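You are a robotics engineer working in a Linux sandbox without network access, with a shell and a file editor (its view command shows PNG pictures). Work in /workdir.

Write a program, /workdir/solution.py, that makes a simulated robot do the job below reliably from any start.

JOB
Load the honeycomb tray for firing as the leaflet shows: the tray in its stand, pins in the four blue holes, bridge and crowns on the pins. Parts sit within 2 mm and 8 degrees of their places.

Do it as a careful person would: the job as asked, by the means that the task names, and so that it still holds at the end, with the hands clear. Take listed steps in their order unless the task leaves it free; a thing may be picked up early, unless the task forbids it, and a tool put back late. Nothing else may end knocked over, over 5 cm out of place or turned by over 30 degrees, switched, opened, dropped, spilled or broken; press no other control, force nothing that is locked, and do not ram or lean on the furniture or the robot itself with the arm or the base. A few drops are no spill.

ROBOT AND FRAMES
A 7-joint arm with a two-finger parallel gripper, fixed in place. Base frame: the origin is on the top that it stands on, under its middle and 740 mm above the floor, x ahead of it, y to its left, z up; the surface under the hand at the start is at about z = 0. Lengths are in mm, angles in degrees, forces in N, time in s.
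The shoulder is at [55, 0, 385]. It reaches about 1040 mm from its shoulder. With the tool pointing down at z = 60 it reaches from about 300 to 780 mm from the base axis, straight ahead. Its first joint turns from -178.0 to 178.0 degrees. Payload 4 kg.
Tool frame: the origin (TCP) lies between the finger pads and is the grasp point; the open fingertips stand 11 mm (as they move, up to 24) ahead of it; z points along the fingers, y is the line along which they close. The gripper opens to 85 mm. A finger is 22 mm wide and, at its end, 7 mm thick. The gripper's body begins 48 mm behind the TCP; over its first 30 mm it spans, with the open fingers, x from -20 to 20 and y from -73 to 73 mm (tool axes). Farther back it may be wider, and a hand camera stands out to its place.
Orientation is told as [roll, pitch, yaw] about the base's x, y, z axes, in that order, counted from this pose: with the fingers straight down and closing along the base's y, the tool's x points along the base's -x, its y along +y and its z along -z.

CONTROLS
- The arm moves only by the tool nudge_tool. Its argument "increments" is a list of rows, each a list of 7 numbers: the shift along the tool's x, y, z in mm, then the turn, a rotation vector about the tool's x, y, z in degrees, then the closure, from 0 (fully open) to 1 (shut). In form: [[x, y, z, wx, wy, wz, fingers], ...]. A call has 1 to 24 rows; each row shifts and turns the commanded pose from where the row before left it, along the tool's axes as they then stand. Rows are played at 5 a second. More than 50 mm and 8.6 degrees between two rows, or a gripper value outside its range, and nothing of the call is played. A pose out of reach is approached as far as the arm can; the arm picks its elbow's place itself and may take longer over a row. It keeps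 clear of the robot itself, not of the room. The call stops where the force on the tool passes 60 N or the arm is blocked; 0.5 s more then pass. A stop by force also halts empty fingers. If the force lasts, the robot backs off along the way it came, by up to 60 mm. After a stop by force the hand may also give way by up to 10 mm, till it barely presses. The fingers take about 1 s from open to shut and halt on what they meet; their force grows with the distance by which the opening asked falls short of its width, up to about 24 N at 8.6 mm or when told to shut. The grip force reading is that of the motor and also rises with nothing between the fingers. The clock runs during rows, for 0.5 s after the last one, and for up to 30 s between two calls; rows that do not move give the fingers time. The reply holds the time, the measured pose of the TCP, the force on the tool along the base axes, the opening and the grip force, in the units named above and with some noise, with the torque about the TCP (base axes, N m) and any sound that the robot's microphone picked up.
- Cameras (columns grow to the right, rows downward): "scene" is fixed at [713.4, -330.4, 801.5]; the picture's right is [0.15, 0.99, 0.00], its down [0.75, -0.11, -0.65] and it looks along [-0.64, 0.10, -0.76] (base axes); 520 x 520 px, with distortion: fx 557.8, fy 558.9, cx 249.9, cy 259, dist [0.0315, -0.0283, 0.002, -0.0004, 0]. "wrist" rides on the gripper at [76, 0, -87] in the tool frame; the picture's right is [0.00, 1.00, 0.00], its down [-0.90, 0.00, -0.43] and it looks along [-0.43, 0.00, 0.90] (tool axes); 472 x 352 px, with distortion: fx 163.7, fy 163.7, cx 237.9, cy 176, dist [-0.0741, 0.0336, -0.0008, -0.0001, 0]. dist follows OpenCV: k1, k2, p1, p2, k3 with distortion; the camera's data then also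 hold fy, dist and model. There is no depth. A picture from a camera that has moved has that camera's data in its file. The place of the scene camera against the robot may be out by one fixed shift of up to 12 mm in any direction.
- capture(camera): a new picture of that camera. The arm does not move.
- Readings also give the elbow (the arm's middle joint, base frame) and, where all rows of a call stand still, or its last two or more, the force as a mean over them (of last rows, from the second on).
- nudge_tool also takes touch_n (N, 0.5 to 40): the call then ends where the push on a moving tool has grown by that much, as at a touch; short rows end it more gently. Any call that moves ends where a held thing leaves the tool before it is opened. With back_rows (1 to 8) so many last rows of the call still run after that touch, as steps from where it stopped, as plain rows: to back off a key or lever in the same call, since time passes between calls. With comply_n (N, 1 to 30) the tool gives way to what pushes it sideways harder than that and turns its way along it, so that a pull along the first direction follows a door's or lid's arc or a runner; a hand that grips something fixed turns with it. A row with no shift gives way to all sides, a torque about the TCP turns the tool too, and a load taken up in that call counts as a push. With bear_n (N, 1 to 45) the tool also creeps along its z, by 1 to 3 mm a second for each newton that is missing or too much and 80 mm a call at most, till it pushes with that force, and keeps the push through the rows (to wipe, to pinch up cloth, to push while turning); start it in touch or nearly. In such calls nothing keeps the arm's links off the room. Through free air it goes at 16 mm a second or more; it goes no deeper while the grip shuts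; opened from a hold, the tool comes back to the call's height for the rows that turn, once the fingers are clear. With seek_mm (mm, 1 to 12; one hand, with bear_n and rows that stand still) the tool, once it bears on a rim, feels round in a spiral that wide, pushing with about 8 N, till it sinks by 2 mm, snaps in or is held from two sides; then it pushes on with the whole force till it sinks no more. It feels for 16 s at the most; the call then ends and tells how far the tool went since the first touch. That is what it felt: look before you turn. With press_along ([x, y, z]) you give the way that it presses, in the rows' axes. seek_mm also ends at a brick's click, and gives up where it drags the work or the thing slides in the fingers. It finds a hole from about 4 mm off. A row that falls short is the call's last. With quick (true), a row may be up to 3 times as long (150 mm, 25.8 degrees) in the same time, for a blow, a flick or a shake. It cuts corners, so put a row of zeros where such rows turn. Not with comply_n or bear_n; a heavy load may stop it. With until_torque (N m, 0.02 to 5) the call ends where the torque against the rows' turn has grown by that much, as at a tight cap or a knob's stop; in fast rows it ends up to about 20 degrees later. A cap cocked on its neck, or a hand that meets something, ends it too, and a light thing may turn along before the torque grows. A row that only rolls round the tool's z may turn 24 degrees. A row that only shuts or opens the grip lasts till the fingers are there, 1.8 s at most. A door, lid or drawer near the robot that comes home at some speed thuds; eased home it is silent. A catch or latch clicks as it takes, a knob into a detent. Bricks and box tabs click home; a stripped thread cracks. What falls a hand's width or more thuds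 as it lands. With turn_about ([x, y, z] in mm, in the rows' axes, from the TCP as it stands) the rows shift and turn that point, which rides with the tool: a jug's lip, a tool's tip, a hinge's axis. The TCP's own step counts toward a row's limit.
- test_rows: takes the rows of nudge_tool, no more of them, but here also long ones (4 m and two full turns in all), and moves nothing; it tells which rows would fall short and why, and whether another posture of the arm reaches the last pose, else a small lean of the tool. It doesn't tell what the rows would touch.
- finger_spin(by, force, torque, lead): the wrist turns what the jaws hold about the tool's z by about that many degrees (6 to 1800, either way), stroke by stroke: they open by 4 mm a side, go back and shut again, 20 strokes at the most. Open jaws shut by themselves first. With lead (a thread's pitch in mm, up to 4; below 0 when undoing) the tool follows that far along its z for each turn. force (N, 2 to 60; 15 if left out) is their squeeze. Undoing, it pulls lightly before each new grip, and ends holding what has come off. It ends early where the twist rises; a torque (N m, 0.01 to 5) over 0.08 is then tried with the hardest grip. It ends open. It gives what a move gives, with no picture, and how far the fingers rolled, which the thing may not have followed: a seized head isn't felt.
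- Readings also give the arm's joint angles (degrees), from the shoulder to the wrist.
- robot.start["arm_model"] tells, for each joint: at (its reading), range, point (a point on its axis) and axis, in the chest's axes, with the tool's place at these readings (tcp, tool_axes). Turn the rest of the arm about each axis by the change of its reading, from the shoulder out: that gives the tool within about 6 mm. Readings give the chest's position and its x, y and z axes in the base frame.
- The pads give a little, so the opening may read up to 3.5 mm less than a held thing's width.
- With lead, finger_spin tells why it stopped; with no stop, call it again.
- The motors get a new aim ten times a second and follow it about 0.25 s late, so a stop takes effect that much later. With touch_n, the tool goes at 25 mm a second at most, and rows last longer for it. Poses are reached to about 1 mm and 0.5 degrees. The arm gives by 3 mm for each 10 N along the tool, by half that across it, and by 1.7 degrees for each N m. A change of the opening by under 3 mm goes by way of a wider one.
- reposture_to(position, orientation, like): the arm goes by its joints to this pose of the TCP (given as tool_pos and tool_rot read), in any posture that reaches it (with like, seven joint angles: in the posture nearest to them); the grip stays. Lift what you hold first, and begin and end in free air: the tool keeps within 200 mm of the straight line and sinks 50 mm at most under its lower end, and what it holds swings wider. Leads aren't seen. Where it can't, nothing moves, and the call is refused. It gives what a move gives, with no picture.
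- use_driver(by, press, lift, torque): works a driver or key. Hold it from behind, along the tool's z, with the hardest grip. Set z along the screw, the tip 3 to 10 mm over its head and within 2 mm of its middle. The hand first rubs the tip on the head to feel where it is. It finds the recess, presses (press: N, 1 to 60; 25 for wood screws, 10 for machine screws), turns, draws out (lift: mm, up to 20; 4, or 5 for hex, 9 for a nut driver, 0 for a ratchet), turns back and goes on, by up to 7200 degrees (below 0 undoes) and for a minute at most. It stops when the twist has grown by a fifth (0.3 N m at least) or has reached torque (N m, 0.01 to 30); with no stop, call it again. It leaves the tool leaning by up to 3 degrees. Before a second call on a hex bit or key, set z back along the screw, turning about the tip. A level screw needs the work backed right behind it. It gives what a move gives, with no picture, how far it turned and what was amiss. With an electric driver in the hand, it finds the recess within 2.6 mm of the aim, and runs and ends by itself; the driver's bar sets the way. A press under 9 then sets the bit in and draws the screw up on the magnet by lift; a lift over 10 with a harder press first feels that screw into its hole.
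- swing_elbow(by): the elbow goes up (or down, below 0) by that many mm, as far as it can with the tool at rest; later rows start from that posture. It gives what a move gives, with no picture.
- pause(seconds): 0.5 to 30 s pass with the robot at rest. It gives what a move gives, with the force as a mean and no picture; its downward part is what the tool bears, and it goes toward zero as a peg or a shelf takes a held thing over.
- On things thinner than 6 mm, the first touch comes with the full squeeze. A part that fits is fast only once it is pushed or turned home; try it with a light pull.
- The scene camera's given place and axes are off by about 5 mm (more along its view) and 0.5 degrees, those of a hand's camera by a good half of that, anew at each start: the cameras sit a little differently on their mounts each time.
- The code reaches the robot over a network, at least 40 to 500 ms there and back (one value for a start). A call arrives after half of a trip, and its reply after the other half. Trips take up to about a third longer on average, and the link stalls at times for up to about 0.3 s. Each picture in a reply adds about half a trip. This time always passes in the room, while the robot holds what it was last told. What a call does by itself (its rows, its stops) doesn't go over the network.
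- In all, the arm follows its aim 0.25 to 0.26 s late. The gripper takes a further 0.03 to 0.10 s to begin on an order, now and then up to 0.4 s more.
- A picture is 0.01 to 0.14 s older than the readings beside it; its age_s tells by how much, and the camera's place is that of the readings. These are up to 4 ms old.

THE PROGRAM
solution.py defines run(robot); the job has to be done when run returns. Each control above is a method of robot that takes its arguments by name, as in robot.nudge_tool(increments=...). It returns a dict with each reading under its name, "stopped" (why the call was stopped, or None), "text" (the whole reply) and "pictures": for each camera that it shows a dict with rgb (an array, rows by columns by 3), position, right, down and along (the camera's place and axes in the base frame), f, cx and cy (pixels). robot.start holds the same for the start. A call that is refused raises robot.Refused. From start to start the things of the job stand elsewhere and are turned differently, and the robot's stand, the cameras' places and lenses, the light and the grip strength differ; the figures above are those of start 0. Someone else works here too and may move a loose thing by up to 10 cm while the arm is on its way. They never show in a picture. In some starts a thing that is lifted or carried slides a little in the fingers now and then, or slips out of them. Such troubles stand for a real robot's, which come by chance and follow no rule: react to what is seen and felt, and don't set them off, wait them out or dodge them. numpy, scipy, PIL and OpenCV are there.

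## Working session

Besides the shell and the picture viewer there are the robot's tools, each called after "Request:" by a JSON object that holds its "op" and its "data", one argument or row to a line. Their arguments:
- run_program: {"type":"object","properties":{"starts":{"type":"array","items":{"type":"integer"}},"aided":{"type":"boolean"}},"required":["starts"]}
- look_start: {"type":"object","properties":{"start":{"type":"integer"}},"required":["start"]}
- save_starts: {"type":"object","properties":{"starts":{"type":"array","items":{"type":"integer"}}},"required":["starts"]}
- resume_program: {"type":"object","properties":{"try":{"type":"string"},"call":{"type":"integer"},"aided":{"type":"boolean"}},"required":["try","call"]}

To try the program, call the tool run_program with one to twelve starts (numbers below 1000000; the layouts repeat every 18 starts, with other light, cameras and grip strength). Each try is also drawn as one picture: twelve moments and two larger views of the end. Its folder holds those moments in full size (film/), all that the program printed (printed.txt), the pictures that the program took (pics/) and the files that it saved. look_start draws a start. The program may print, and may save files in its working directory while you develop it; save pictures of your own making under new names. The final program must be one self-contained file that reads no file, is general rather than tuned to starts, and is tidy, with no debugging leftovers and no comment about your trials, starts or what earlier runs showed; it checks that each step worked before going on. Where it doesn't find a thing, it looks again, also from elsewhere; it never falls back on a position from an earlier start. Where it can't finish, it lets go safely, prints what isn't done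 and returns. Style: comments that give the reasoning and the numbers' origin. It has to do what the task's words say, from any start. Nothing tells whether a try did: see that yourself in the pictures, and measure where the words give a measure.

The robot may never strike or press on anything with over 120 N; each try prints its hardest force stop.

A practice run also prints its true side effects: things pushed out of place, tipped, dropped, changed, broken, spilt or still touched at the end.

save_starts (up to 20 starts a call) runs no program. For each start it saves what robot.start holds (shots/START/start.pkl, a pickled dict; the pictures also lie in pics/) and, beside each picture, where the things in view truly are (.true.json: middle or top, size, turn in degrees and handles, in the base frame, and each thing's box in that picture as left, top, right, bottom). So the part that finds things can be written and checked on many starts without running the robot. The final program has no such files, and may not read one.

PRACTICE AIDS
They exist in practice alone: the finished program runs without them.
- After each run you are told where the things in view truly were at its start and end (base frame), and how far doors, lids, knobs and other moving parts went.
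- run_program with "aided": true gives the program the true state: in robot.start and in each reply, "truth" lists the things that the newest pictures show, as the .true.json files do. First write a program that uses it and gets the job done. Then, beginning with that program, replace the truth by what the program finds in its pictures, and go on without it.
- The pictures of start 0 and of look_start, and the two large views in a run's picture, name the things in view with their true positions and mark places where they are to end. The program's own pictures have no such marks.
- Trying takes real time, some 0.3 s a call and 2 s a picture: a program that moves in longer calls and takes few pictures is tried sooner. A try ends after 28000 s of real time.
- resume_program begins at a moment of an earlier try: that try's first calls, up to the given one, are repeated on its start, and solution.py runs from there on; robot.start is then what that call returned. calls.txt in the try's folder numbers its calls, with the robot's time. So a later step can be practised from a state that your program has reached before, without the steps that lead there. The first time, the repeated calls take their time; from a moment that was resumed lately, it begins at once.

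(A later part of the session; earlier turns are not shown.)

```bash
cd /workdir && sed -n 420,780p solution.py
```

```text
    rise = np.clip((blue[-5:].max(0) - blue[:2].mean(0)) / 0.15, 0, 1)
    seen = blue.min(0) > np.median(blue[0]) - 0.4
    cover = np.convolve((rise - 0.6) * seen, np.ones(round(2 * LEAFLET_HALF / step)), "valid")
    return frame.moved([(np.argmax(cover) - len(cover) // 2) * step, y, 0], [-LEAFLET_LEAN, 0, 0])


def spot_tray(view, around, half, allowed):
    """The tray in a picture from afar, where only its rim and blue holes show: the best fit of
    its pattern, in brightness and warmth, among the allowed places, and how good it is (to 1)."""
    fine, step, inner = 0.25, 2.0, TRAY_HALF - 1
    x, y, _ = np.moveaxis(grid(inner, fine), -1, 0)
    hole = (abs(x % PITCH - 3) < 1.85) & (abs(y % PITCH - 3) < 1.85) & (abs(x) < 24) & (abs(y) < 24)
    blue = np.any([(abs(x - bx) < 3) & (abs(y - by) < 3) for bx, by, _ in BLUE_HOLES], 0)
    size, best = round(2 * inner / step), (-np.inf, None)
    bright, warm = (cv2.resize(blur(layer, 2 / fine), (size, size), interpolation=cv2.INTER_AREA)
                    for layer in (1.0 - (hole | blue), 1.0 - blue))
    for yaw in range(0, 360, 10):
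        frame = Frame.level([*around[:2], TRAY_THICK + 3], yaw)
        rgb, middles = view.plan(frame, half, step), frame.outer(grid(half - inner + step / 2, step))
        score = (correlate(blur(np.log(rgb[..., 0] + 8), 0.7), bright, 0.04)
                 + correlate(blur(warmth(rgb), 0.7), warm, 0.02)) / 2 * allowed(middles)
        at = peak(score)
        if score[at] > best[0]:
            best = (score[at], middles[at])
    return best[1], best[0]


def see_holes(view, tray):
    """The holes that show, and their pixels. Each hole's offset is the phase of the darkness
    in its cell; darkness is clipped so that lit and unlit hole walls count alike."""
    step, cell = 0.25, 24
    red = view.plan(tray, 27.0, step)[..., 0]
    top = blur(cv2.dilate(red, np.ones((cell + 1, cell + 1))), 10)
    dark = np.clip(1 - red / (top + 1), 0.1, 0.5)[12:-12, 12:-12]
    cells = dark.reshape(8, cell, 8, cell).transpose(0, 2, 1, 3).reshape(64, cell, cell)
    wave = np.exp(2j * np.pi * np.arange(-3 + step / 2, 3, step) / PITCH) / cell
    phases = np.column_stack([cells.mean(1) @ wave, cells.mean(2) @ wave])
    shows = abs(phases).min(1) > 0.02
    offsets = np.column_stack([np.angle(phases) * PITCH / (2 * np.pi), np.zeros(64)])
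    return HOLES[shows], view.pixels(tray.outer((HOLES + offsets)[shows]))


def fit_pose(view, frame, points, pixels):
    """The frame, moved so that these of its points fall on these pixels, and the median miss."""
    fit = least_squares(lambda x: (view.pixels(frame.moved(x[:3], x[3:]).outer(points)) - pixels).ravel(),
                        np.zeros(6), loss="soft_l1", f_scale=0.3, max_nfev=40)
    return frame.moved(fit.x[:3], fit.x[3:]), np.median(abs(fit.fun))


class Sighting:
    """The tray's full pose from one close picture and a guess good to 2 mm, with the holes that
    gave it. A good fit misses them by about 0.15 px."""

    def __init__(self, view, tray):
        self.view, self.tray, self.miss = view, tray, np.inf
        for _ in range(4):
            self.holes, self.pixels = see_holes(view, self.tray)
            if len(self.holes) < 30:
                self.miss = np.inf
                break
            self.tray, self.miss = fit_pose(view, self.tray, self.holes, self.pixels)
        self.good = self.miss < 0.4


def track_tray(view, tray):
    """A sighting of the tray within 15 mm of this frame. Its grid repeats, so a fit may be out by
    whole holes; the right place then shows at least half a row more of them."""
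    sighting = Sighting(view, tray)
    place = max((sighting.tray.moved(shift) for shift in grid(2.5 * PITCH, PITCH).reshape(-1, 3)),
                key=lambda place: len(see_holes(view, place)[0]))
    other = Sighting(view, place)
    return other if len(other.holes) >= len(sighting.holes) + 4 else sighting


def spots(level, step, radius, least):
    """The cells where the level peaks and tops all of a ring round it by 'least', best first."""
    size = round(radius / step)
    ring = cv2.circle(np.zeros((2 * size + 1,) * 2, np.uint8), (size, size), size, 1)
    lead = level - cv2.dilate(level, ring)
    cells = np.argwhere((lead > least) & (level == cv2.dilate(level, np.ones((size + 1,) * 2))))
    return sorted(map(tuple, cells), key=lambda cell: -lead[cell])


def sight_tray(view, plane, half):
    """The tray near this frame, at any yaw and tilt, or None. Its blue holes are cool spots in
    warm surroundings, and their trapezium fits only one way round."""
    step, model = 0.5, np.column_stack([BLUE_HOLES[:, :2], np.ones(4)])
    cool = -blur(warmth(view.plan(plane, half, step)), 1.5 / step)
    marks = [grid(half, step)[cell] for cell in spots(cool, step, 7.5, 0.08)[:6]]
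    sightings = []
    for four in map(np.array, itertools.permutations(marks, 4)):
        affine = np.linalg.lstsq(model, four, rcond=None)[0]
        left, scales, right = np.linalg.svd(affine[:2, :2])
        if (abs(model @ affine - four).max() > 1.5 or np.linalg.det(affine[:2, :2]) < 0
                or scales[0] > 1.5 or scales[1] < 0.55):
            continue
        flat = plane.moved(affine[2], UP * bearing((left @ right)[0]))
        # a flat thing tilted toward or away from the camera looks much alike: try both
        for tilt in (0, 25, -25):
            guess = flat.moved(rotation=tilt * np.array([*left[:, 0], 0]))
            guess = fit_pose(view, guess, BLUE_HOLES, view.pixels(plane.outer(four)))[0]
            sightings.append(Sighting(view, guess))
    return min((s for s in sightings if s.good), key=lambda s: s.miss, default=None)


def pocket_outline():
    """Points along the pocket's walls, clear of the corners, and the outward normal at each."""
    h, c = POCKET_HALF, POCKET_HALF - POCKET_CUT
    corners = np.array([[-h, -h, 0], [h, -h, 0], [h, c, 0], [c, h, 0], [-c, h, 0], [-h, c, 0]])
    points, normals = [], []
    for start, end in zip(corners, np.roll(corners, -1, 0)):
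        way, length = unit(end - start), np.linalg.norm(end - start)
        for distance in np.linspace(2.5, length - 2.5, max(6, int(length / 2.5))):
            points.append(start + way * distance)
            normals.append(np.cross(way, UP))
    return np.array(points), np.array(normals)


def fit_pocket(view, guess):
    """Seen from above its middle, the pocket's walls are thin dark lines. Gives the pocket's
    level frame, +y toward the cut corners, or None."""
    points, normals = pocket_outline()
    step, half, best = 0.5, 44.0, (-np.inf, None)
    pattern = np.zeros((128, 128), np.float32)
    for column, row, _ in np.round((points + 32) / step - 0.5).astype(int):
        pattern[row, column] = 1
    pattern = blur(pattern, 1.5)
    for yaw in (quarter + small for quarter in (0, 90, 180, 270) for small in (-3, 0, 3)):
        frame = guess.moved(rotation=UP * yaw)
        image = light(view.plan(frame, half, step))
        lines = cv2.morphologyEx(image, cv2.MORPH_BLACKHAT, np.ones((9, 9)))
        score = cv2.matchTemplate(np.minimum(lines, 0.25), pattern, cv2.TM_CCOEFF_NORMED)
        row, col = peak(score)
        if score[row, col] > best[0]:
            best = (score[row, col], frame.moved([col * step + 32 - half, row * step + 32 - half, 0]))
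    pocket, across = best[1], np.arange(-3.0, 3.01, 0.1)
    for _ in range(3):
        lines = pocket.outer(points[:, None] + normals[:, None] * across[:, None])
        profiles = cv2.blur(light(view.colours(lines)), (5, 1))
        depth = np.minimum(profiles[:, :-24], profiles[:, 24:]) - profiles[:, 12:-12]
        offset, strength = across[12:-12][depth.argmax(1)], depth.max(1)
        use = strength > 0.06
        if use.sum() < 0.45 * len(points):
            return None
        # unknowns: shift, turn (radians) and the walls' common offset, which takes up depth errors
        design = np.column_stack([normals[:, :2], np.cross(points, normals)[:, 2], np.ones(len(points))])
        x = least_squares(lambda x: (design @ x - offset)[use], np.zeros(4), loss="cauchy", f_scale=0.2).x
        pocket = pocket.moved([x[0], x[1], 0], UP * np.degrees(x[2]))
    return pocket if np.median(abs(design @ x - offset)[use]) < 0.3 else None


def calibrate(nominal, groups):
    """Fits the hand camera's mount to groups of sightings in which the tray lay still. Gives the
    mount, the tray's last pose, and whether all agree. Errors are scaled by what is usual: 0.5 px
    for a hole, 0.17 mm for a reading of the tool, and for the mount 0.3 degrees, 2.5 mm sideways
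    and 4 mm along its view."""
    sightings = [(number, s) for number, group in enumerate(groups) for s in group]
    first_jitter = 6 + 6 * len(groups)

    def unpack(x):
        frames = [nominal] + [group[-1].tray for group in groups]
        return [frame.moved(d[:3], d[3:]) for frame, d in zip(frames, x[:first_jitter].reshape(-1, 6))]

    def errors(x):
        mount, *trays = unpack(x)
        parts = [x[:3] / [2.5, 2.5, 4.0], x[3:6] / 0.3, x[first_jitter:] / 0.17]
        for (number, s), jitter in zip(sightings, x[first_jitter:].reshape(-1, 3)):
            camera = Frame(s.view.tool.pos + jitter, s.view.tool.axes).times(mount)
            parts.append((s.view.pixels(trays[number].outer(s.holes), camera) - s.pixels).ravel() / 0.5)
        return np.concatenate(parts)

    fit = least_squares(errors, np.zeros(first_jitter + 3 * len(sightings)), method="lm")
    mount, *trays = unpack(fit.x)
    last = fit.fun[-sightings[-1][1].pixels.size:]
    agrees = np.abs(fit.x[first_jitter:]).max() < 0.8 and np.median(abs(last)) < 1.0
    return mount, trays[-1], agrees


def weighted_middle(weight, points):
    return np.tensordot(weight, points, 2) / weight.sum()


def find_pin_tops(view, frame, half):
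    """The tops of upright pins in the frame's plane. In blue light such a top is a small spot,
    brighter than the holder or the yellow tray 4.5 mm round it."""
    step, tops = 0.25, []
    points, blue = frame.outer(grid(half, step)), view.plan(frame, half, step)[..., 2]
    for row, col in spots(blur(np.log(blue + 8), 0.7 / step), step, 4.5, 0.2):
        near = np.s_[max(row - 12, 0):row + 13, max(col - 12, 0):col + 13]
        top = weighted_middle(np.maximum(blue[near] - 0.75 * blue[near].max(), 0), points[near])
        if all(np.linalg.norm(top - other) > 8 for other in tops):      # else a glint on its side
            tops.append(top)
    return tops


def has_pin(view, tray, hole):
    """Whether a pin's top shows over this hole. A pin leans by up to 1.5 mm in its hole."""
    top = tray.moved(hole + UP * PIN_STANDS)
    return any(np.linalg.norm(pin - top.pos) < 2.5 for pin in find_pin_tops(view, top, 9.0))


def find_stray_pins(view, tray):
    """Frames at the tops of pins that stand in plain holes."""
    plane = tray.moved(UP * PIN_STANDS)
    tops = [plane.inner(top) for top in find_pin_tops(view, plane, TRAY_HALF + 2)]
    return [plane.moved(top) for top in tops if abs(top).max() < HOLES.max() + PITCH / 2
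            and np.linalg.norm(top - BLUE_HOLES, axis=1).min() > PITCH - 2]


def has_tooth(view, tray, hole):
    """Whether a tooth hides the pin in this hole. Porcelain is about 0.05 less warm than the
    tray; a bare pin or a blue hole is 0.2 less."""
    plain = np.median(warmth(view.plan(tray, 24.0, 0.5)))
    over = warmth(view.plan(tray.moved(hole + UP * PIN_STANDS), (3.0, 3.5), 0.5))
    return np.percentile(over, 15) > plain - 0.12


def find_shapes(level, frame, half, step, least):
    """The patches of a plan in which the level tops 'least', if they lie whole within it. Gives
    for each its frame (x along its length), its length, its width and its level summed over it."""
    points, shapes = grid(half, step), []
    count, labels, stats, _ = cv2.connectedComponentsWithStats((level > least).astype(np.uint8))
    for label in range(1, count):
        left, top, wide, high, area = stats[label]
        if min(left, top, level.shape[1] - left - wide, level.shape[0] - top - high) < 1 or area * step ** 2 < 12:
            continue
        inside = labels == label
        # The outline runs at about half the patch's own level, however bright that is.
        weight = np.clip(level / np.percentile(level[inside], 75), 0.3, 0.6) - 0.3
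        weight *= cv2.dilate(inside.astype(np.uint8), np.ones((5, 5)))
        middle = weighted_middle(weight, points)
        spread = (points - middle)[..., :2]
        sizes, ways = np.linalg.eigh(weighted_middle(weight, spread[..., None] * spread[..., None, :]))
        width, length = np.sqrt(13 * sizes)              # 12 for a rectangle, 16 for an ellipse
        yaw = wrap(bearing(ways[:, 1]), 180.0)
        shapes.append((frame.moved(middle, UP * yaw), length, width, level[inside].sum() * step ** 2))
    return shapes


def disc(radius, step):
    return cv2.getStructuringElement(cv2.MORPH_ELLIPSE, (2 * round(radius / step) + 1,) * 2)


def pin_outline(view, frame, half, step):
    """A plan that is 1 on a lying pin and 0 round it. A pin is a narrow ridge, bright in blue; it is
    scaled by its own brightness nearby, because the hand may shade one end."""
    blue = blur(np.log(view.plan(frame, half, step)[..., 2] + 8), 0.3 / step)
    ridge = cv2.morphologyEx(blue, cv2.MORPH_TOPHAT, disc(4, step))
    return ridge / np.maximum(cv2.dilate(ridge, disc(4, step)), 0.3)


def find_on_board(view, frame, half, kind):
    """Frames of the teeth or lying pins of this kind whose middles are in the frame's plane.
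    Porcelain is yellow against the blue-grey board; the measure is linear in the colours, so that
    blur does not shift the outline."""
    step = 0.25
    if kind is PIN:
        level, least = pin_outline(view, frame, half, step), 0.5
    else:
        rgb = view.plan(frame, half, step)
        rgb /= np.median(rgb.reshape(-1, 3), 0)
        level, least = blur(rgb[..., :2].mean(-1) - rgb[..., 2], 0.5 / step), 0.15
    return [part for part, length, width, _ in find_shapes(level, frame, half, step, least)
            if abs(length - kind.length) < 4.5 and abs(width - kind.width) < 3]


def find_new(before, after, frame, half, darker):
    """What has turned brighter or warmer, or else darker, between two pictures from one place, as (amount,
    frame). It must also stand out from what lies round it, which a shadow that has gone does not. Blurring
    by 2 mm takes out the tray's holes, and 1 mm of leeway the edges that shift between pictures."""
    def layers(view):
        rgb = blur(np.log(view.plan(frame, half, step) + 8), 2 / step)
        return np.dstack([-rgb[..., 0], -rgb[..., 1]] if darker else [rgb, 1.5 * (rgb[..., 0] - rgb[..., 2])])

    step = 0.5
    old, new = layers(before), layers(after)
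    gain = new - cv2.dilate(old, disc(1, step)) - np.median(new - old, (0, 1))
    level = np.minimum(gain, cv2.morphologyEx(new, cv2.MORPH_TOPHAT, np.ones((41, 41)))).max(-1)
    for view in (before, after):        # leave out the fingers' half, and the blur from the picture's edges
        column, row = np.moveaxis(view.pixels(frame.outer(grid(half, step))), -1, 0)
        level[(row > view.centre[1]) | (row < 8) | (column < 8) | (column > view.rgb.shape[1] - 9)] = 0
    return [(amount, part) for part, length, _, amount in find_shapes(level, frame, half, step, 0.06)
            if length < 1.5 * BRIDGE.length]


def pin_way(view, pin):
    """The bearing of a lying pin's foot: the way round in which its silhouette fits better."""
    step = 0.25
    x, y, _ = np.moveaxis(grid((15.0, 4.0), step), -1, 0)
    radius = np.interp(x, [-12.5, -4, 5, 5.1, 12.5], [1.6, 2.4, 2.4, 1.5, 1.5], left=0, right=0)
    silhouette = blur(abs(y) < radius, 0.6 / step)
    fits = [correlate(pin_outline(view, pin.moved(rotation=UP * way), (17.0, 8.0), step), silhouette, 0.01).max()
            for way in (0, 180)]
    return pin.yaw + 180.0 * np.argmax(fits)


def tooth_way(view, tooth, kind, any_way):
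    """The bearing from a lying tooth's cusps to its rim, or None if it stands upright. From above,
    an upright tooth has grooves all round its middle, a lying one a single notch between its cusps,
    and one on its cusps a dark hollow; any way suits that, as long as it is across a bridge."""
    step = 0.25
    ends = [tooth.moved([x, 0, 3]) for x in ((9, -9) if kind is BRIDGE else (0,))]
    turns = np.array([90, 270]) if kind is BRIDGE else np.arange(0, 360, 5)
    points = grid(6.0, step)
    radius = np.linalg.norm(points, axis=-1)
    top = np.mean([light(view.plan(end, 6.0, step)) for end in ends], 0)
    hollow = top[abs(radius - 3.25) < 0.25].mean() - top[radius < 1.5].mean()
    dark = cv2.morphologyEx(top, cv2.MORPH_BLACKHAT, disc(1.75, step))
    grooves = min(dark[(radius < 3) & (points @ heading(side) > 0.8)].mean() for side in range(0, 360, 15))
    if hollow > 0.14:                   # 0.25 or more on its cusps, else 0.05 or less
        return min(tooth.yaw + turns, key=lambda way: abs(wrap(way - any_way)))
    if grooves > 0.016:                 # about 0.04 upright, up to 0.012 lying
        return None

    def notch(angle):
        strip = np.mean([light(view.plan(end.moved(2.9 * heading(angle), UP * angle), (1.25, 2.625), step))
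                         for end in ends], 0)
        return cv2.morphologyEx(strip, cv2.MORPH_BLACKHAT, np.ones((15, 1)))[6:-6].mean()

    return tooth.yaw + max(turns, key=notch) + 180.0


# ---------------------------------------------------------------- the job

# Spheres (x, y, z, radius) round the gripper, the camera and the wrist; 20 mm will do round a finger.
BODY = np.array([[0, 48, -58, 30], [0, -48, -58, 30], [0, 0, -110, 50], [78, 0, -97, 34],
                 [0, 0, -200, 60], [0, 0, -300, 70]], float)
CARRY = 95.0            # height of the TCP between places: a held pin clears the loaded tray by 6 mm
CLOSE = 185.0           # height of the camera for close pictures, which puts the TCP just above CARRY
STRIPS = (0, -105, 105, -210)   # along the board, the middles of the strips that one close picture covers
FLAT = 70.0             # the lean at which the gripper's 75 mm body still clears the board by 10 mm
TRIES = 12              # steps in a row without progress; one fallen part may take half of them
# A tooth finds its pin from about 1.1 mm off. These offsets, two rings round the aim, cover 3 mm.
TOOTH_SEARCH = [radius * heading(angle) for radius, angles in (
    (0.0, [0]), (1.3, [0, 180, 120, 300, 240, 60]), (2.4, range(15, 360, 45))) for angle in angles]


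class Job:
    def __init__(self, robot):
        self.robot, self.hand = robot, Hand(robot)
        self.nominal = self.tool.inverse().times(camera_of(robot.start["pictures"]["wrist"]))
        self.mount, self.groups = self.nominal, []      # the camera's calibration, and what gave it
        self.leaflet = self.board = self.tray = self.seat = None
        self.holders = {PIN: [], CROWN: [], BRIDGE: []}  # where the small parts were found
        self.handled = []                               # where the fingers have gone for them
        self.tray_grasps = []                           # where the tray lay, and the grasp tried there
        self.before = {}                                # by strip, a picture with no fallen part in it
        self.seated, self.missing = False, list(LOADS)

    @property
    def tool(self):
        return Frame(self.hand.pos, self.hand.axes)

    # ------------------------------------------------------------ moving and looking

    def leaflet_gap(self, points):
        """How far each point is before the leaflet, above it, or past its ends, known to 12 mm."""
        if not self.leaflet:
            return np.full(len(points), np.inf)
        x, y, _ = self.leaflet.inner(points).T
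        return np.max([-y, points[:, 2] - LEAFLET_TOP, abs(x) - LEAFLET_HALF - 12], 0)
```

```bash
cd /workdir && sed -n 780,1160p solution.py
```

```text
        return np.max([-y, points[:, 2] - LEAFLET_TOP, abs(x) - LEAFLET_HALF - 12], 0)

    def margin(self, pos, axes, opening=FULL_OPENING):
        """The least of the hand's distances, in mm or degrees, from the leaflet and from the
        arm's limits. The last joint turns about 150 degrees either way with ease."""
        hull = np.vstack([[0, opening / 2, 0, 20], [0, -opening / 2, 0, 20], BODY])
        gaps = self.leaflet_gap(Frame(pos, axes).outer(hull[:, :3])) - hull[:, 3]
        return min(gaps.min(), self.hand.room(pos, axes), 150 - abs(self.hand.twist(pos, axes)))

    def is_in_sight(self, view, points):
        """Whether the points lie neither behind nor under the leaflet, give or take 8 mm. What seems
        to lie there is only drawn on it."""
        if not self.leaflet:
            return True
        eye, (x, y, _) = self.leaflet.inner(view.camera.pos), np.moveaxis(self.leaflet.inner(points), -1, 0)
        crossing = x + (eye[0] - x) * y / np.maximum(y - eye[1], 1)
        return (y < 8) | (np.minimum(abs(x), abs(crossing)) > LEAFLET_HALF + 8)

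    def gap(self, points, floor):
        """The least level distance from the points to anything that stands over 2 mm above this floor."""
        things = [(self.hand.shoulder, 110.0), (self.seat.pos - UP * TRAY_THICK, STAND_RADIUS)]
        for pin in self.holders[PIN]:
            things += [(pin.pos, PIN.width / 2), (pin.pos - UP * PIN_STANDS, SOCKET_RADIUS)]
        if floor != POST_FLOOR:         # there a tooth is to be taken from its post
            things += [(tooth.pos, kind.length / 2) for kind in (CROWN, BRIDGE) for tooth in self.holders[kind]]
        if self.seated:
            things += [(point, 11.0) for point in self.tray.outer(grid(28.5, 19.0)).reshape(-1, 3)]
            things += [(self.tray.outer(BLUE_HOLES[hole] + UP * PIN_STANDS), kind.width / 2)
                       for kind, holes in LOADS if (kind, holes) not in self.missing for hole in holes]
        gaps = [np.linalg.norm((points - top)[..., :2], axis=-1).min() - radius
                for top, radius in things if top[2] > floor + 2]
        # The board is higher than a pin that lies beside it; the tray is tall enough to be gripped there.
        if self.seated and floor < BOARD_TOP:
            gaps.append(self.off_board(points).min())
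        return min(gaps)

    def finger_gap(self, places, axes, widths, floor):
        """The gap round fingers whose tips come to these places and close between these two widths.
        Low things only matter to their thin ends."""
        gaps = []
        for height, thick in ((0, FINGER_END), (3.5, FINGER_THICK)):
            across = np.linspace(min(widths) / 2, max(widths) / 2 + thick, 9)
            hull = [[x, y, 0] for x in np.linspace(-FINGER_HALF, FINGER_HALF, 9) for y in np.r_[across, -across]]
            gaps.append(self.gap(np.reshape(places, (-1, 1, 3)) + hull @ axes.T, floor + height))
        return min(gaps)

    def off_board(self, points):
        """How far the points are outside the board's outline; below 0 inside it."""
        return (abs(self.board.inner(points)[..., :2]) - BOARD_HALF).max(-1)

    def is_clear(self, poses):
        """Whether the way through the poses is no tighter than its two ends."""
        frame = self.tool
        needed = min(0, self.margin(*poses[-1]), self.margin(frame.pos, frame.axes)) - 5
        for row in self.hand.rows_to(poses, 30.0):
            frame = frame.moved(row[:3], row[3:])
            if self.margin(frame.pos, frame.axes) < needed:
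                return False
        return True

    def travel(self, pos, axes):
        """To this pose, but no lower than CARRY: straight if that is clear, else by way of the
        board's middle, where the hand has room to turn if it is upright."""
        hand = self.hand
        hand.rise(CARRY)
        if self.board and not hand.holding and hand.is_contorted():
            # A move by the joints may sink by 50 mm and swing the hand about, so it is made up high.
            hand.rise(2 * CARRY)
            hand.straighten(np.array([*self.board.pos[:2], 2.5 * CARRY]))
        pos = np.array([*pos[:2], max(pos[2], CARRY)])
        way = [(pos, axes)]
        if self.board and not self.is_clear(way):
            hub = np.array([*self.board.pos[:2], max(pos[2], hand.pos[2], 130)])
            way = [(hub, tool_axes(split_axes(end)[0])) for end in (hand.axes, axes)] + way
        hand.move(*way)

    def view(self, camera="wrist"):
        picture = self.robot.capture(camera=camera)["pictures"][camera]
        if camera == "scene":
            return View(picture)
        return View(picture, self.tool.times(self.mount), self.tool)

    def look(self, over, height, yaw, lean=0.0):
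        """A picture with the camera over this place, the hand as near this yaw and lean as is clear.
        As a last resort, close to the robot, the camera stands farther out."""
        def pose(change, more, out):
            axes = tool_axes(yaw + change, lean + more)
            eye = np.array([*over[:2], height + 1.5 * more]) - out * heading(self.hand.easy_yaw(over))
            return eye - axes @ self.mount.pos, axes

        def worth(choice):
            return 100 * min(self.margin(*pose(*choice)), 5) - abs(choice[0]) - 5 * choice[1] - 10 * choice[2]

        pos, axes = pose(*max(itertools.product(range(-180, 180, 15), (0, 10, 20), (0, 40, 80, 120)), key=worth))
        self.travel(pos, axes)
        if pos[2] < CARRY - 5:
            self.hand.move((pos, axes))
        return self.view()

    def easy(self, frame):
        """Of the two ways along the frame's x, the one that suits the last joint."""
        yaw = self.hand.easy_yaw(frame.pos)
        return yaw + wrap(frame.yaw - yaw, 180.0)

    # ------------------------------------------------------------ finding things

    def far_views(self):
        """The fixed camera's picture, then pictures from above the leaflet's height, round the robot."""
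        hand = self.hand
        hand.move((hand.pos + UP * max(0, LEAFLET_TOP + 45 - hand.pos[2]), hand.axes))
        yield self.view("scene")
        start = bearing(hand.pos - hand.shoulder)
        for change in (0, 35, 70, 35, 0, -35, -70):
            yield self.look(hand.shoulder + 500 * heading(start + change), 420, start + change + 180)

    def find_board(self):
        """Roughly from afar, then with the leaflet from above. The whole board scores 0.55 to 0.8."""
        for view in self.far_views():
            camera = view.camera
            aim = camera.pos - camera.axes[:, 2] * camera.pos[2] / camera.axes[2, 2]
            rough, score = find_board(view, aim, 450.0, range(0, 180, 3), 5.0)
            if score < 0.45 or np.linalg.norm(rough.pos) > 700:
                continue
            yaw = self.easy(rough)
            view = self.look(rough.pos - 100 * heading(yaw), 410, yaw)
            # The arm may have hidden one end of the board, so allow for half its length.
            board, score = find_board(view, rough.pos, (420.0, 130.0), yaw + np.arange(-5, 5.1, 0.5), 2.0)
            if score > 0.45:
                self.board, self.leaflet = board, find_leaflet(view, board)
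                for along in (0, -200):
                    self.leaflet = self.leaflet or find_leaflet(
                        self.look(board.outer([along, 0, 0]), 410, yaw), board)
                return
        raise Trouble("the firing board was not found")

    def sight(self, view, plane, half):
        """Looks for the tray in a close picture. Each sighting also improves the camera's
        calibration; one that disagrees with the last ones means that the tray has moved."""
        sighting = sight_tray(view, plane, half)
        if sighting is None:
            return False
        agrees = bool(self.groups) and np.linalg.norm(sighting.tray.pos - self.groups[-1][-1].tray.pos) < 14
        if agrees:
            groups = self.groups[:-1] + [self.groups[-1] + [sighting]]
            mount, tray, agrees = calibrate(self.nominal, groups)
        if not agrees:
            groups = [group for group in self.groups if len(group) > 1] + [[sighting]]
            mount, tray, _ = calibrate(self.nominal, groups)
        self.groups, self.mount, self.tray = groups, mount, tray
        return True

    def study_tray(self, around):
        """Sights the tray from above and from three sides: turning the hand shows where the
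        camera sits beside the tool's axis, leaning it shows where along it."""
        easy = self.hand.easy_yaw(around)
        if not self.sight(self.look(around - 40 * heading(easy), CLOSE + 20, easy), Frame.level(around), 110.0):
            return False
        for change, lean, back in ((100, 0, 0), (-100, 0, 0), (0, 25, 110)):
            over = self.tray.pos - back * heading(easy + change)
            self.sight(self.look(over, CLOSE - lean, easy + change, lean), self.tray, 70.0)
        return len(self.groups[-1]) >= 3

    def find_tray(self):
        """Where it was last, else anywhere in reach. From afar the tray scores 0.55 to 0.85, other
        things about 0.3."""
        def allowed(points):
            return (np.linalg.norm(points, axis=-1) < 760) & self.is_in_sight(view, points)

        if self.tray and self.study_tray(self.tray.pos):
            return
        for x, y in ((-100, 0), (-200, -120), (50, -120), (-200, 80)):
            over = self.board.outer([x, y, 0])
            for camera in ("wrist", "scene"):
                view = self.look(over, 410, self.board.yaw) if camera == "wrist" else self.view(camera)
                around, likeness = spot_tray(view, self.board.outer([-60, 0, 0]), 340.0, allowed)
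                if likeness > 0.4 and self.study_tray(around):
                    return
        raise Trouble("the tray was not found")

    def find_seat(self):
        """Where the tray's top belongs: the mean of two sights of the stand's pocket, which is
        looked for in the board's middle first and then along it."""
        for along in (0, -60, 60, -120, 120):
            guess, found = Frame.level([*self.board.outer([along, 0, 0])[:2], POCKET_MID], self.board.yaw), []
            for change in (0, 90, -60):
                pocket = fit_pocket(self.look(guess.pos, CLOSE, self.board.yaw + change), guess)
                if pocket is None and not found and change:
                    break
                for other in found if pocket else []:
                    if np.linalg.norm(pocket.pos - other.pos) < 2 and abs(wrap(pocket.yaw - other.yaw)) < 2:
                        middle = (pocket.pos + other.pos)[:2] / 2
                        return Frame.level([*middle, POCKET_FLOOR + TRAY_THICK],
                                           other.yaw + wrap(pocket.yaw - other.yaw) / 2)
                if pocket:
                    guess, found = pocket, found + [pocket]
        raise Trouble("the stand's pocket was not found")

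    def find_holders(self):
        """Scans the board, on both sides of the stand, for the small parts in their holders, and
        scans it again from other places if any is lacking."""
        for along in (110, -105, -165, 80, 130, -75, -135):
            over = self.board.outer([along, 0, 0])
            view = self.look(over, CLOSE, self.board.yaw)
            teeth, tops = (Frame.level([*over[:2], z], self.board.yaw) for z in (TOOTH_RIM + TOOTH_HIGH / 2, PIN_TOP))
            found = [(kind, part) for kind in (BRIDGE, CROWN) for part in find_on_board(view, teeth, (70, 65), kind)]
            found += [(PIN, Frame.level(top)) for top in find_pin_tops(view, tops, (50, 65))]
            for kind, part in found:
                taken = [other.pos for parts in self.holders.values() for other in parts]
                if (all(np.linalg.norm((part.pos - other)[:2]) > 15 for other in taken)
                        and np.linalg.norm((part.pos - self.seat.pos)[:2]) > STAND_RADIUS + 10
                        and self.off_board(part.pos) < -8):
                    self.holders[kind].append(part)
            if all(len(parts) >= sum(k is kind for k, _ in LOADS) for kind, parts in self.holders.items()):
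                break

    # ------------------------------------------------------------ the tray

    def tray_grasp(self, failed):
        """The tool's pose in the tray's frame: of four sides and a few leans, the one that keeps
        farthest from limits, pins and the stand, both where the tray lies and at its seat. A side
        that has failed at this place loses 8 mm of its claim, and that very grasp 3 mm more."""
        fingers = np.array([[x, y, 0] for x in (-FINGER_HALF, 0, FINGER_HALF) for y in (-41, -33, 33, 41)])

        def grasp(quarter, lean):
            # The fingers' lowest corner stays 3 mm above the tray's underside.
            axes, depth = tool_axes(quarter, lean), TRAY_THICK - 3 - FINGER_HALF * abs(np.sin(np.radians(lean)))
            return Frame(-UP * depth - axes @ fingertip(2 * TRAY_HALF), axes)

        def worth(choice):
            here, there = (frame.times(grasp(*choice)) for frame in (self.tray, self.seat))
            least = min(self.margin(here.pos, here.axes), self.margin(there.pos, there.axes),
                        self.gap(here.outer(fingers), self.tray.pos[2] - TRAY_THICK))
            penalty = sum(8 * (other[0] == choice[0]) + 3 * (other == choice) for other in failed)
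            return min(least, 10) - 0.3 * abs(choice[1]) - abs(self.hand.twist(there.pos, there.axes)) / 100 - penalty

        choice = max(itertools.product((0, 90, 180, 270), range(-32, 25, 8)), key=worth)
        self.tray_grasps.append((self.tray.pos, choice))
        return grasp(*choice)

    def carry_tray(self, goal):
        """To the goal, by the shortest way that does not lead over pins or porcelain."""
        fragile = np.array([part.pos[:2] for parts in self.holders.values() for part in parts]).reshape(-1, 2)
        start = self.hand.pos

        def cost(via):
            total = 0.0
            for a, b in ((start, via), (via, goal.pos)):
                gaps = np.linalg.norm(np.linspace(a, b, 20)[:, None, :2] - fragile, axis=2).min(1, initial=48)
                total += np.linalg.norm(b - a) * (1 + (48 - gaps).mean() / 4)
            return total

        vias = [np.array([*p[:2], goal.pos[2]]) for p in self.board.outer(grid((260, 160), 20)).reshape(-1, 3)]
        tilt = split_axes(goal.axes)[1]
        twist = (self.hand.twist(start, self.hand.axes) + self.hand.twist(goal.pos, goal.axes)) / 2
        for via in sorted(vias + [(start + goal.pos) / 2], key=cost)[:40]:
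            way = [(via, turn(tilt) @ tool_axes(self.hand.easy_yaw(via) + twist)), (goal.pos, goal.axes)]
            if self.is_clear(way):
                return self.hand.move(*way, step=20.0)
        self.travel(goal.pos, goal.axes)

    def is_in_pocket(self):
        """Only in the pocket does the tray lie level at this height, and its cut corners let it in
        only one way round. On the pocket's wall it would be 5 mm higher, or tilted by 5 degrees."""
        off, tilt = self.tray.pos[2] - POCKET_FLOOR - TRAY_THICK, np.linalg.norm(tilt_to(self.tray.axes[:, 2]))
        return abs(off) < 2 and tilt < 2.5

    def move_tray(self):
        """Takes the tray, which has just been sighted, and lowers it into the pocket."""
        failed = [choice for place, choice in self.tray_grasps if np.linalg.norm(place - self.tray.pos) < 4]
        hand, grasp = self.hand, self.tray_grasp(failed)
        goal = self.tray.times(grasp)
        hand.open(2 * TRAY_HALF + 12)
        self.travel(goal.pos, goal.axes)
        # Someone may have moved it meanwhile: look from over it, and again with the fingers round it.
        if not self.sight(self.view(), self.tray, 70.0) or len(self.groups[-1]) == 1:
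            raise Retry("the tray is no longer where it was")
        goal = self.tray.times(grasp)
        hand.settle(np.zeros(3), goal.pos, goal.axes, 1.0)
        if not hand.lower(goal.pos[2] + 14, 4.0) and hand.pos[2] < goal.pos[2] + 17:
            hand.lower(goal.pos[2])
        if hand.pos[2] > goal.pos[2] + 3:
            raise Retry("the fingers did not get down round the tray")
        # A steeply leant camera may not resolve the holes; at a second try the grip's width has to do.
        between = sight_tray(self.view(), self.tray, 45.0)
        tray = between.tray if between else self.tray
        if not (between or failed) or np.linalg.norm(tray.pos - self.tray.pos) > 4:
            raise Retry("the tray is not seen between the fingers")
        hand.take(2 * TRAY_HALF, 16)
        in_hand = self.tool.inverse().times(tray)

        # Carried with its underside 12 mm above the pins; it may slide, so it is measured on arrival.
        goal = self.seat.moved(UP * (PIN_TOP + 12 - POCKET_FLOOR)).times(in_hand.inverse())
        try:
            hand.lift(goal.pos[2])
            self.carry_tray(goal)
        finally:
            self.tray = self.tool.times(in_hand)        # if it slips out, the search begins here
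        held = sight_tray(self.view(), self.tray, 45.0)
        if held:
            in_hand = self.tool.inverse().times(held.tray)
        goal, underside = self.seat.times(in_hand.inverse()), in_hand.outer(-UP * TRAY_THICK)
        hand.settle(underside, self.seat.pos, goal.axes, 1.0)
        hand.lower(goal.pos[2] + 8, 4.0)
        # The pocket is 5 mm deep with 0.7 mm of play. The fingertips meet its wall with the tray
        # 3 mm in, and it sinks the rest when they open.
        for miss in ((0, 0), (0.7, 0), (-0.7, 0), (0, 0.7), (0, -0.7)):
            hand.rise(goal.pos[2] + 8)
            hand.settle(underside, self.seat.outer([*miss, 0]), goal.axes, 0.4)
            hand.lower(goal.pos[2] - 4)
            if hand.pos[2] < goal.pos[2] + 3.6:
                break
        hand.open(2 * TRAY_HALF + 12)
        self.tray = self.tool.times(in_hand)

    def load_tray(self):
        self.find_tray()
        if not self.is_in_pocket():
            # A tray that lies on the stand hides the pocket; then the last sight of it has to do.
            if not (self.seat and self.tray.pos[2] > BOARD_TOP + TRAY_THICK + 3
                    and np.linalg.norm((self.tray.pos - self.seat.pos)[:2]) < STAND_RADIUS + TRAY_HALF):
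                self.seat = self.find_seat()
            if np.linalg.norm((self.seat.pos - self.board.pos)[:2]) < 12:
                # A stand in the board's middle, seen from close by, shows the board's place better.
                self.board = Frame.level([*self.seat.pos[:2], BOARD_TOP],
                                         self.board.yaw + wrap(self.seat.yaw - self.board.yaw, 90.0))
            if not any(self.holders.values()):
                self.find_holders()
            self.move_tray()
            self.find_tray()
            if not self.is_in_pocket():
                raise Retry("the tray does not sit in the pocket")
        self.tray = self.seat = Frame.level(self.tray.pos, self.tray.yaw)
        self.before = {along: self.look_at_strip(along) for along in STRIPS}
        self.seated = True

    # ------------------------------------------------------------ handling small parts

    def reach(self, tip, aim, axes, early):
        """Brings this point of the fingertips down to the aim, or until they touch no more than
        'early' above it; True if they have touched."""
        hand, goal = self.hand, aim - axes @ tip
        self.travel(goal, axes)
        if hand.lower(goal[2] + 26, 5.0):
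            raise Retry("the hand met something above the part")
        hand.settle(tip, aim, axes, 0.7)
        touched = hand.lower(goal[2], 2.0)
        if touched and hand.pos[2] > goal[2] + early:
            raise Retry("the fingers met something on their way to the part")
        return touched

    def pick(self, point, aim, axes, width, squeeze, offset=0.0, slack=1.2, early=2.5):
        """Grips with the fingertips, at this offset from their middle, at the aim, and lifts. Gives
        the part's point in the tool's frame, where the fingers have centred it between them."""
        hand = self.hand
        hand.open(width + 8)
        # The fingers lengthen as they close, so they come off the floor first. Not so at a lying pin:
        # its axis is only 2.4 mm up, and they would ride over it.
        if self.reach(fingertip(width, offset), aim, axes, early) and width > PIN.width:
            hand.shift(UP, 1.0)
        hand.take(width, squeeze, slack)
        in_hand = self.tool.inner(point)
        # A tooth that the fingers have canted by a degree or two binds on its post.
        hand.lift(CARRY, 12 if self.floor_at(point) == POST_FLOOR else 4)
        return in_hand * [1, 0, 1]

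    def offer(self, in_hand, target, axes, depth):
        """Lowers the held point from just above through the target, where it enters; True if it has
        gone in by about 'depth'. Slowly, for a miss with 10 N would tip a tooth in the fingers."""
        hand, entry = self.hand, (target - axes @ in_hand)[2]
        hand.rise(max(entry + 3, hand.pos[2] + 2 * bool(hand.state["stopped"])))
        hand.settle(in_hand, target, axes, 0.45)
        hand.lower(entry - depth - 3, 0.8, 2.5)
        return hand.pos[2] < entry - depth + 2

    def feel_round(self, in_hand, target, axes):
        """Lets the arm search for the hole; True if it has found it. A pin that has slid down in the
        fingers may be in it already. A touch pushes the arm 1 mm aside, so it is centred first."""
        hand = self.hand
        hand.rise(hand.pos[2] + 2)
        hand.settle(in_hand, target, axes, 0.45)
        hand.play([STILL] * 3, bear_n=4, seek_mm=2.5, press_along=(hand.axes.T @ -UP).tolist())
```

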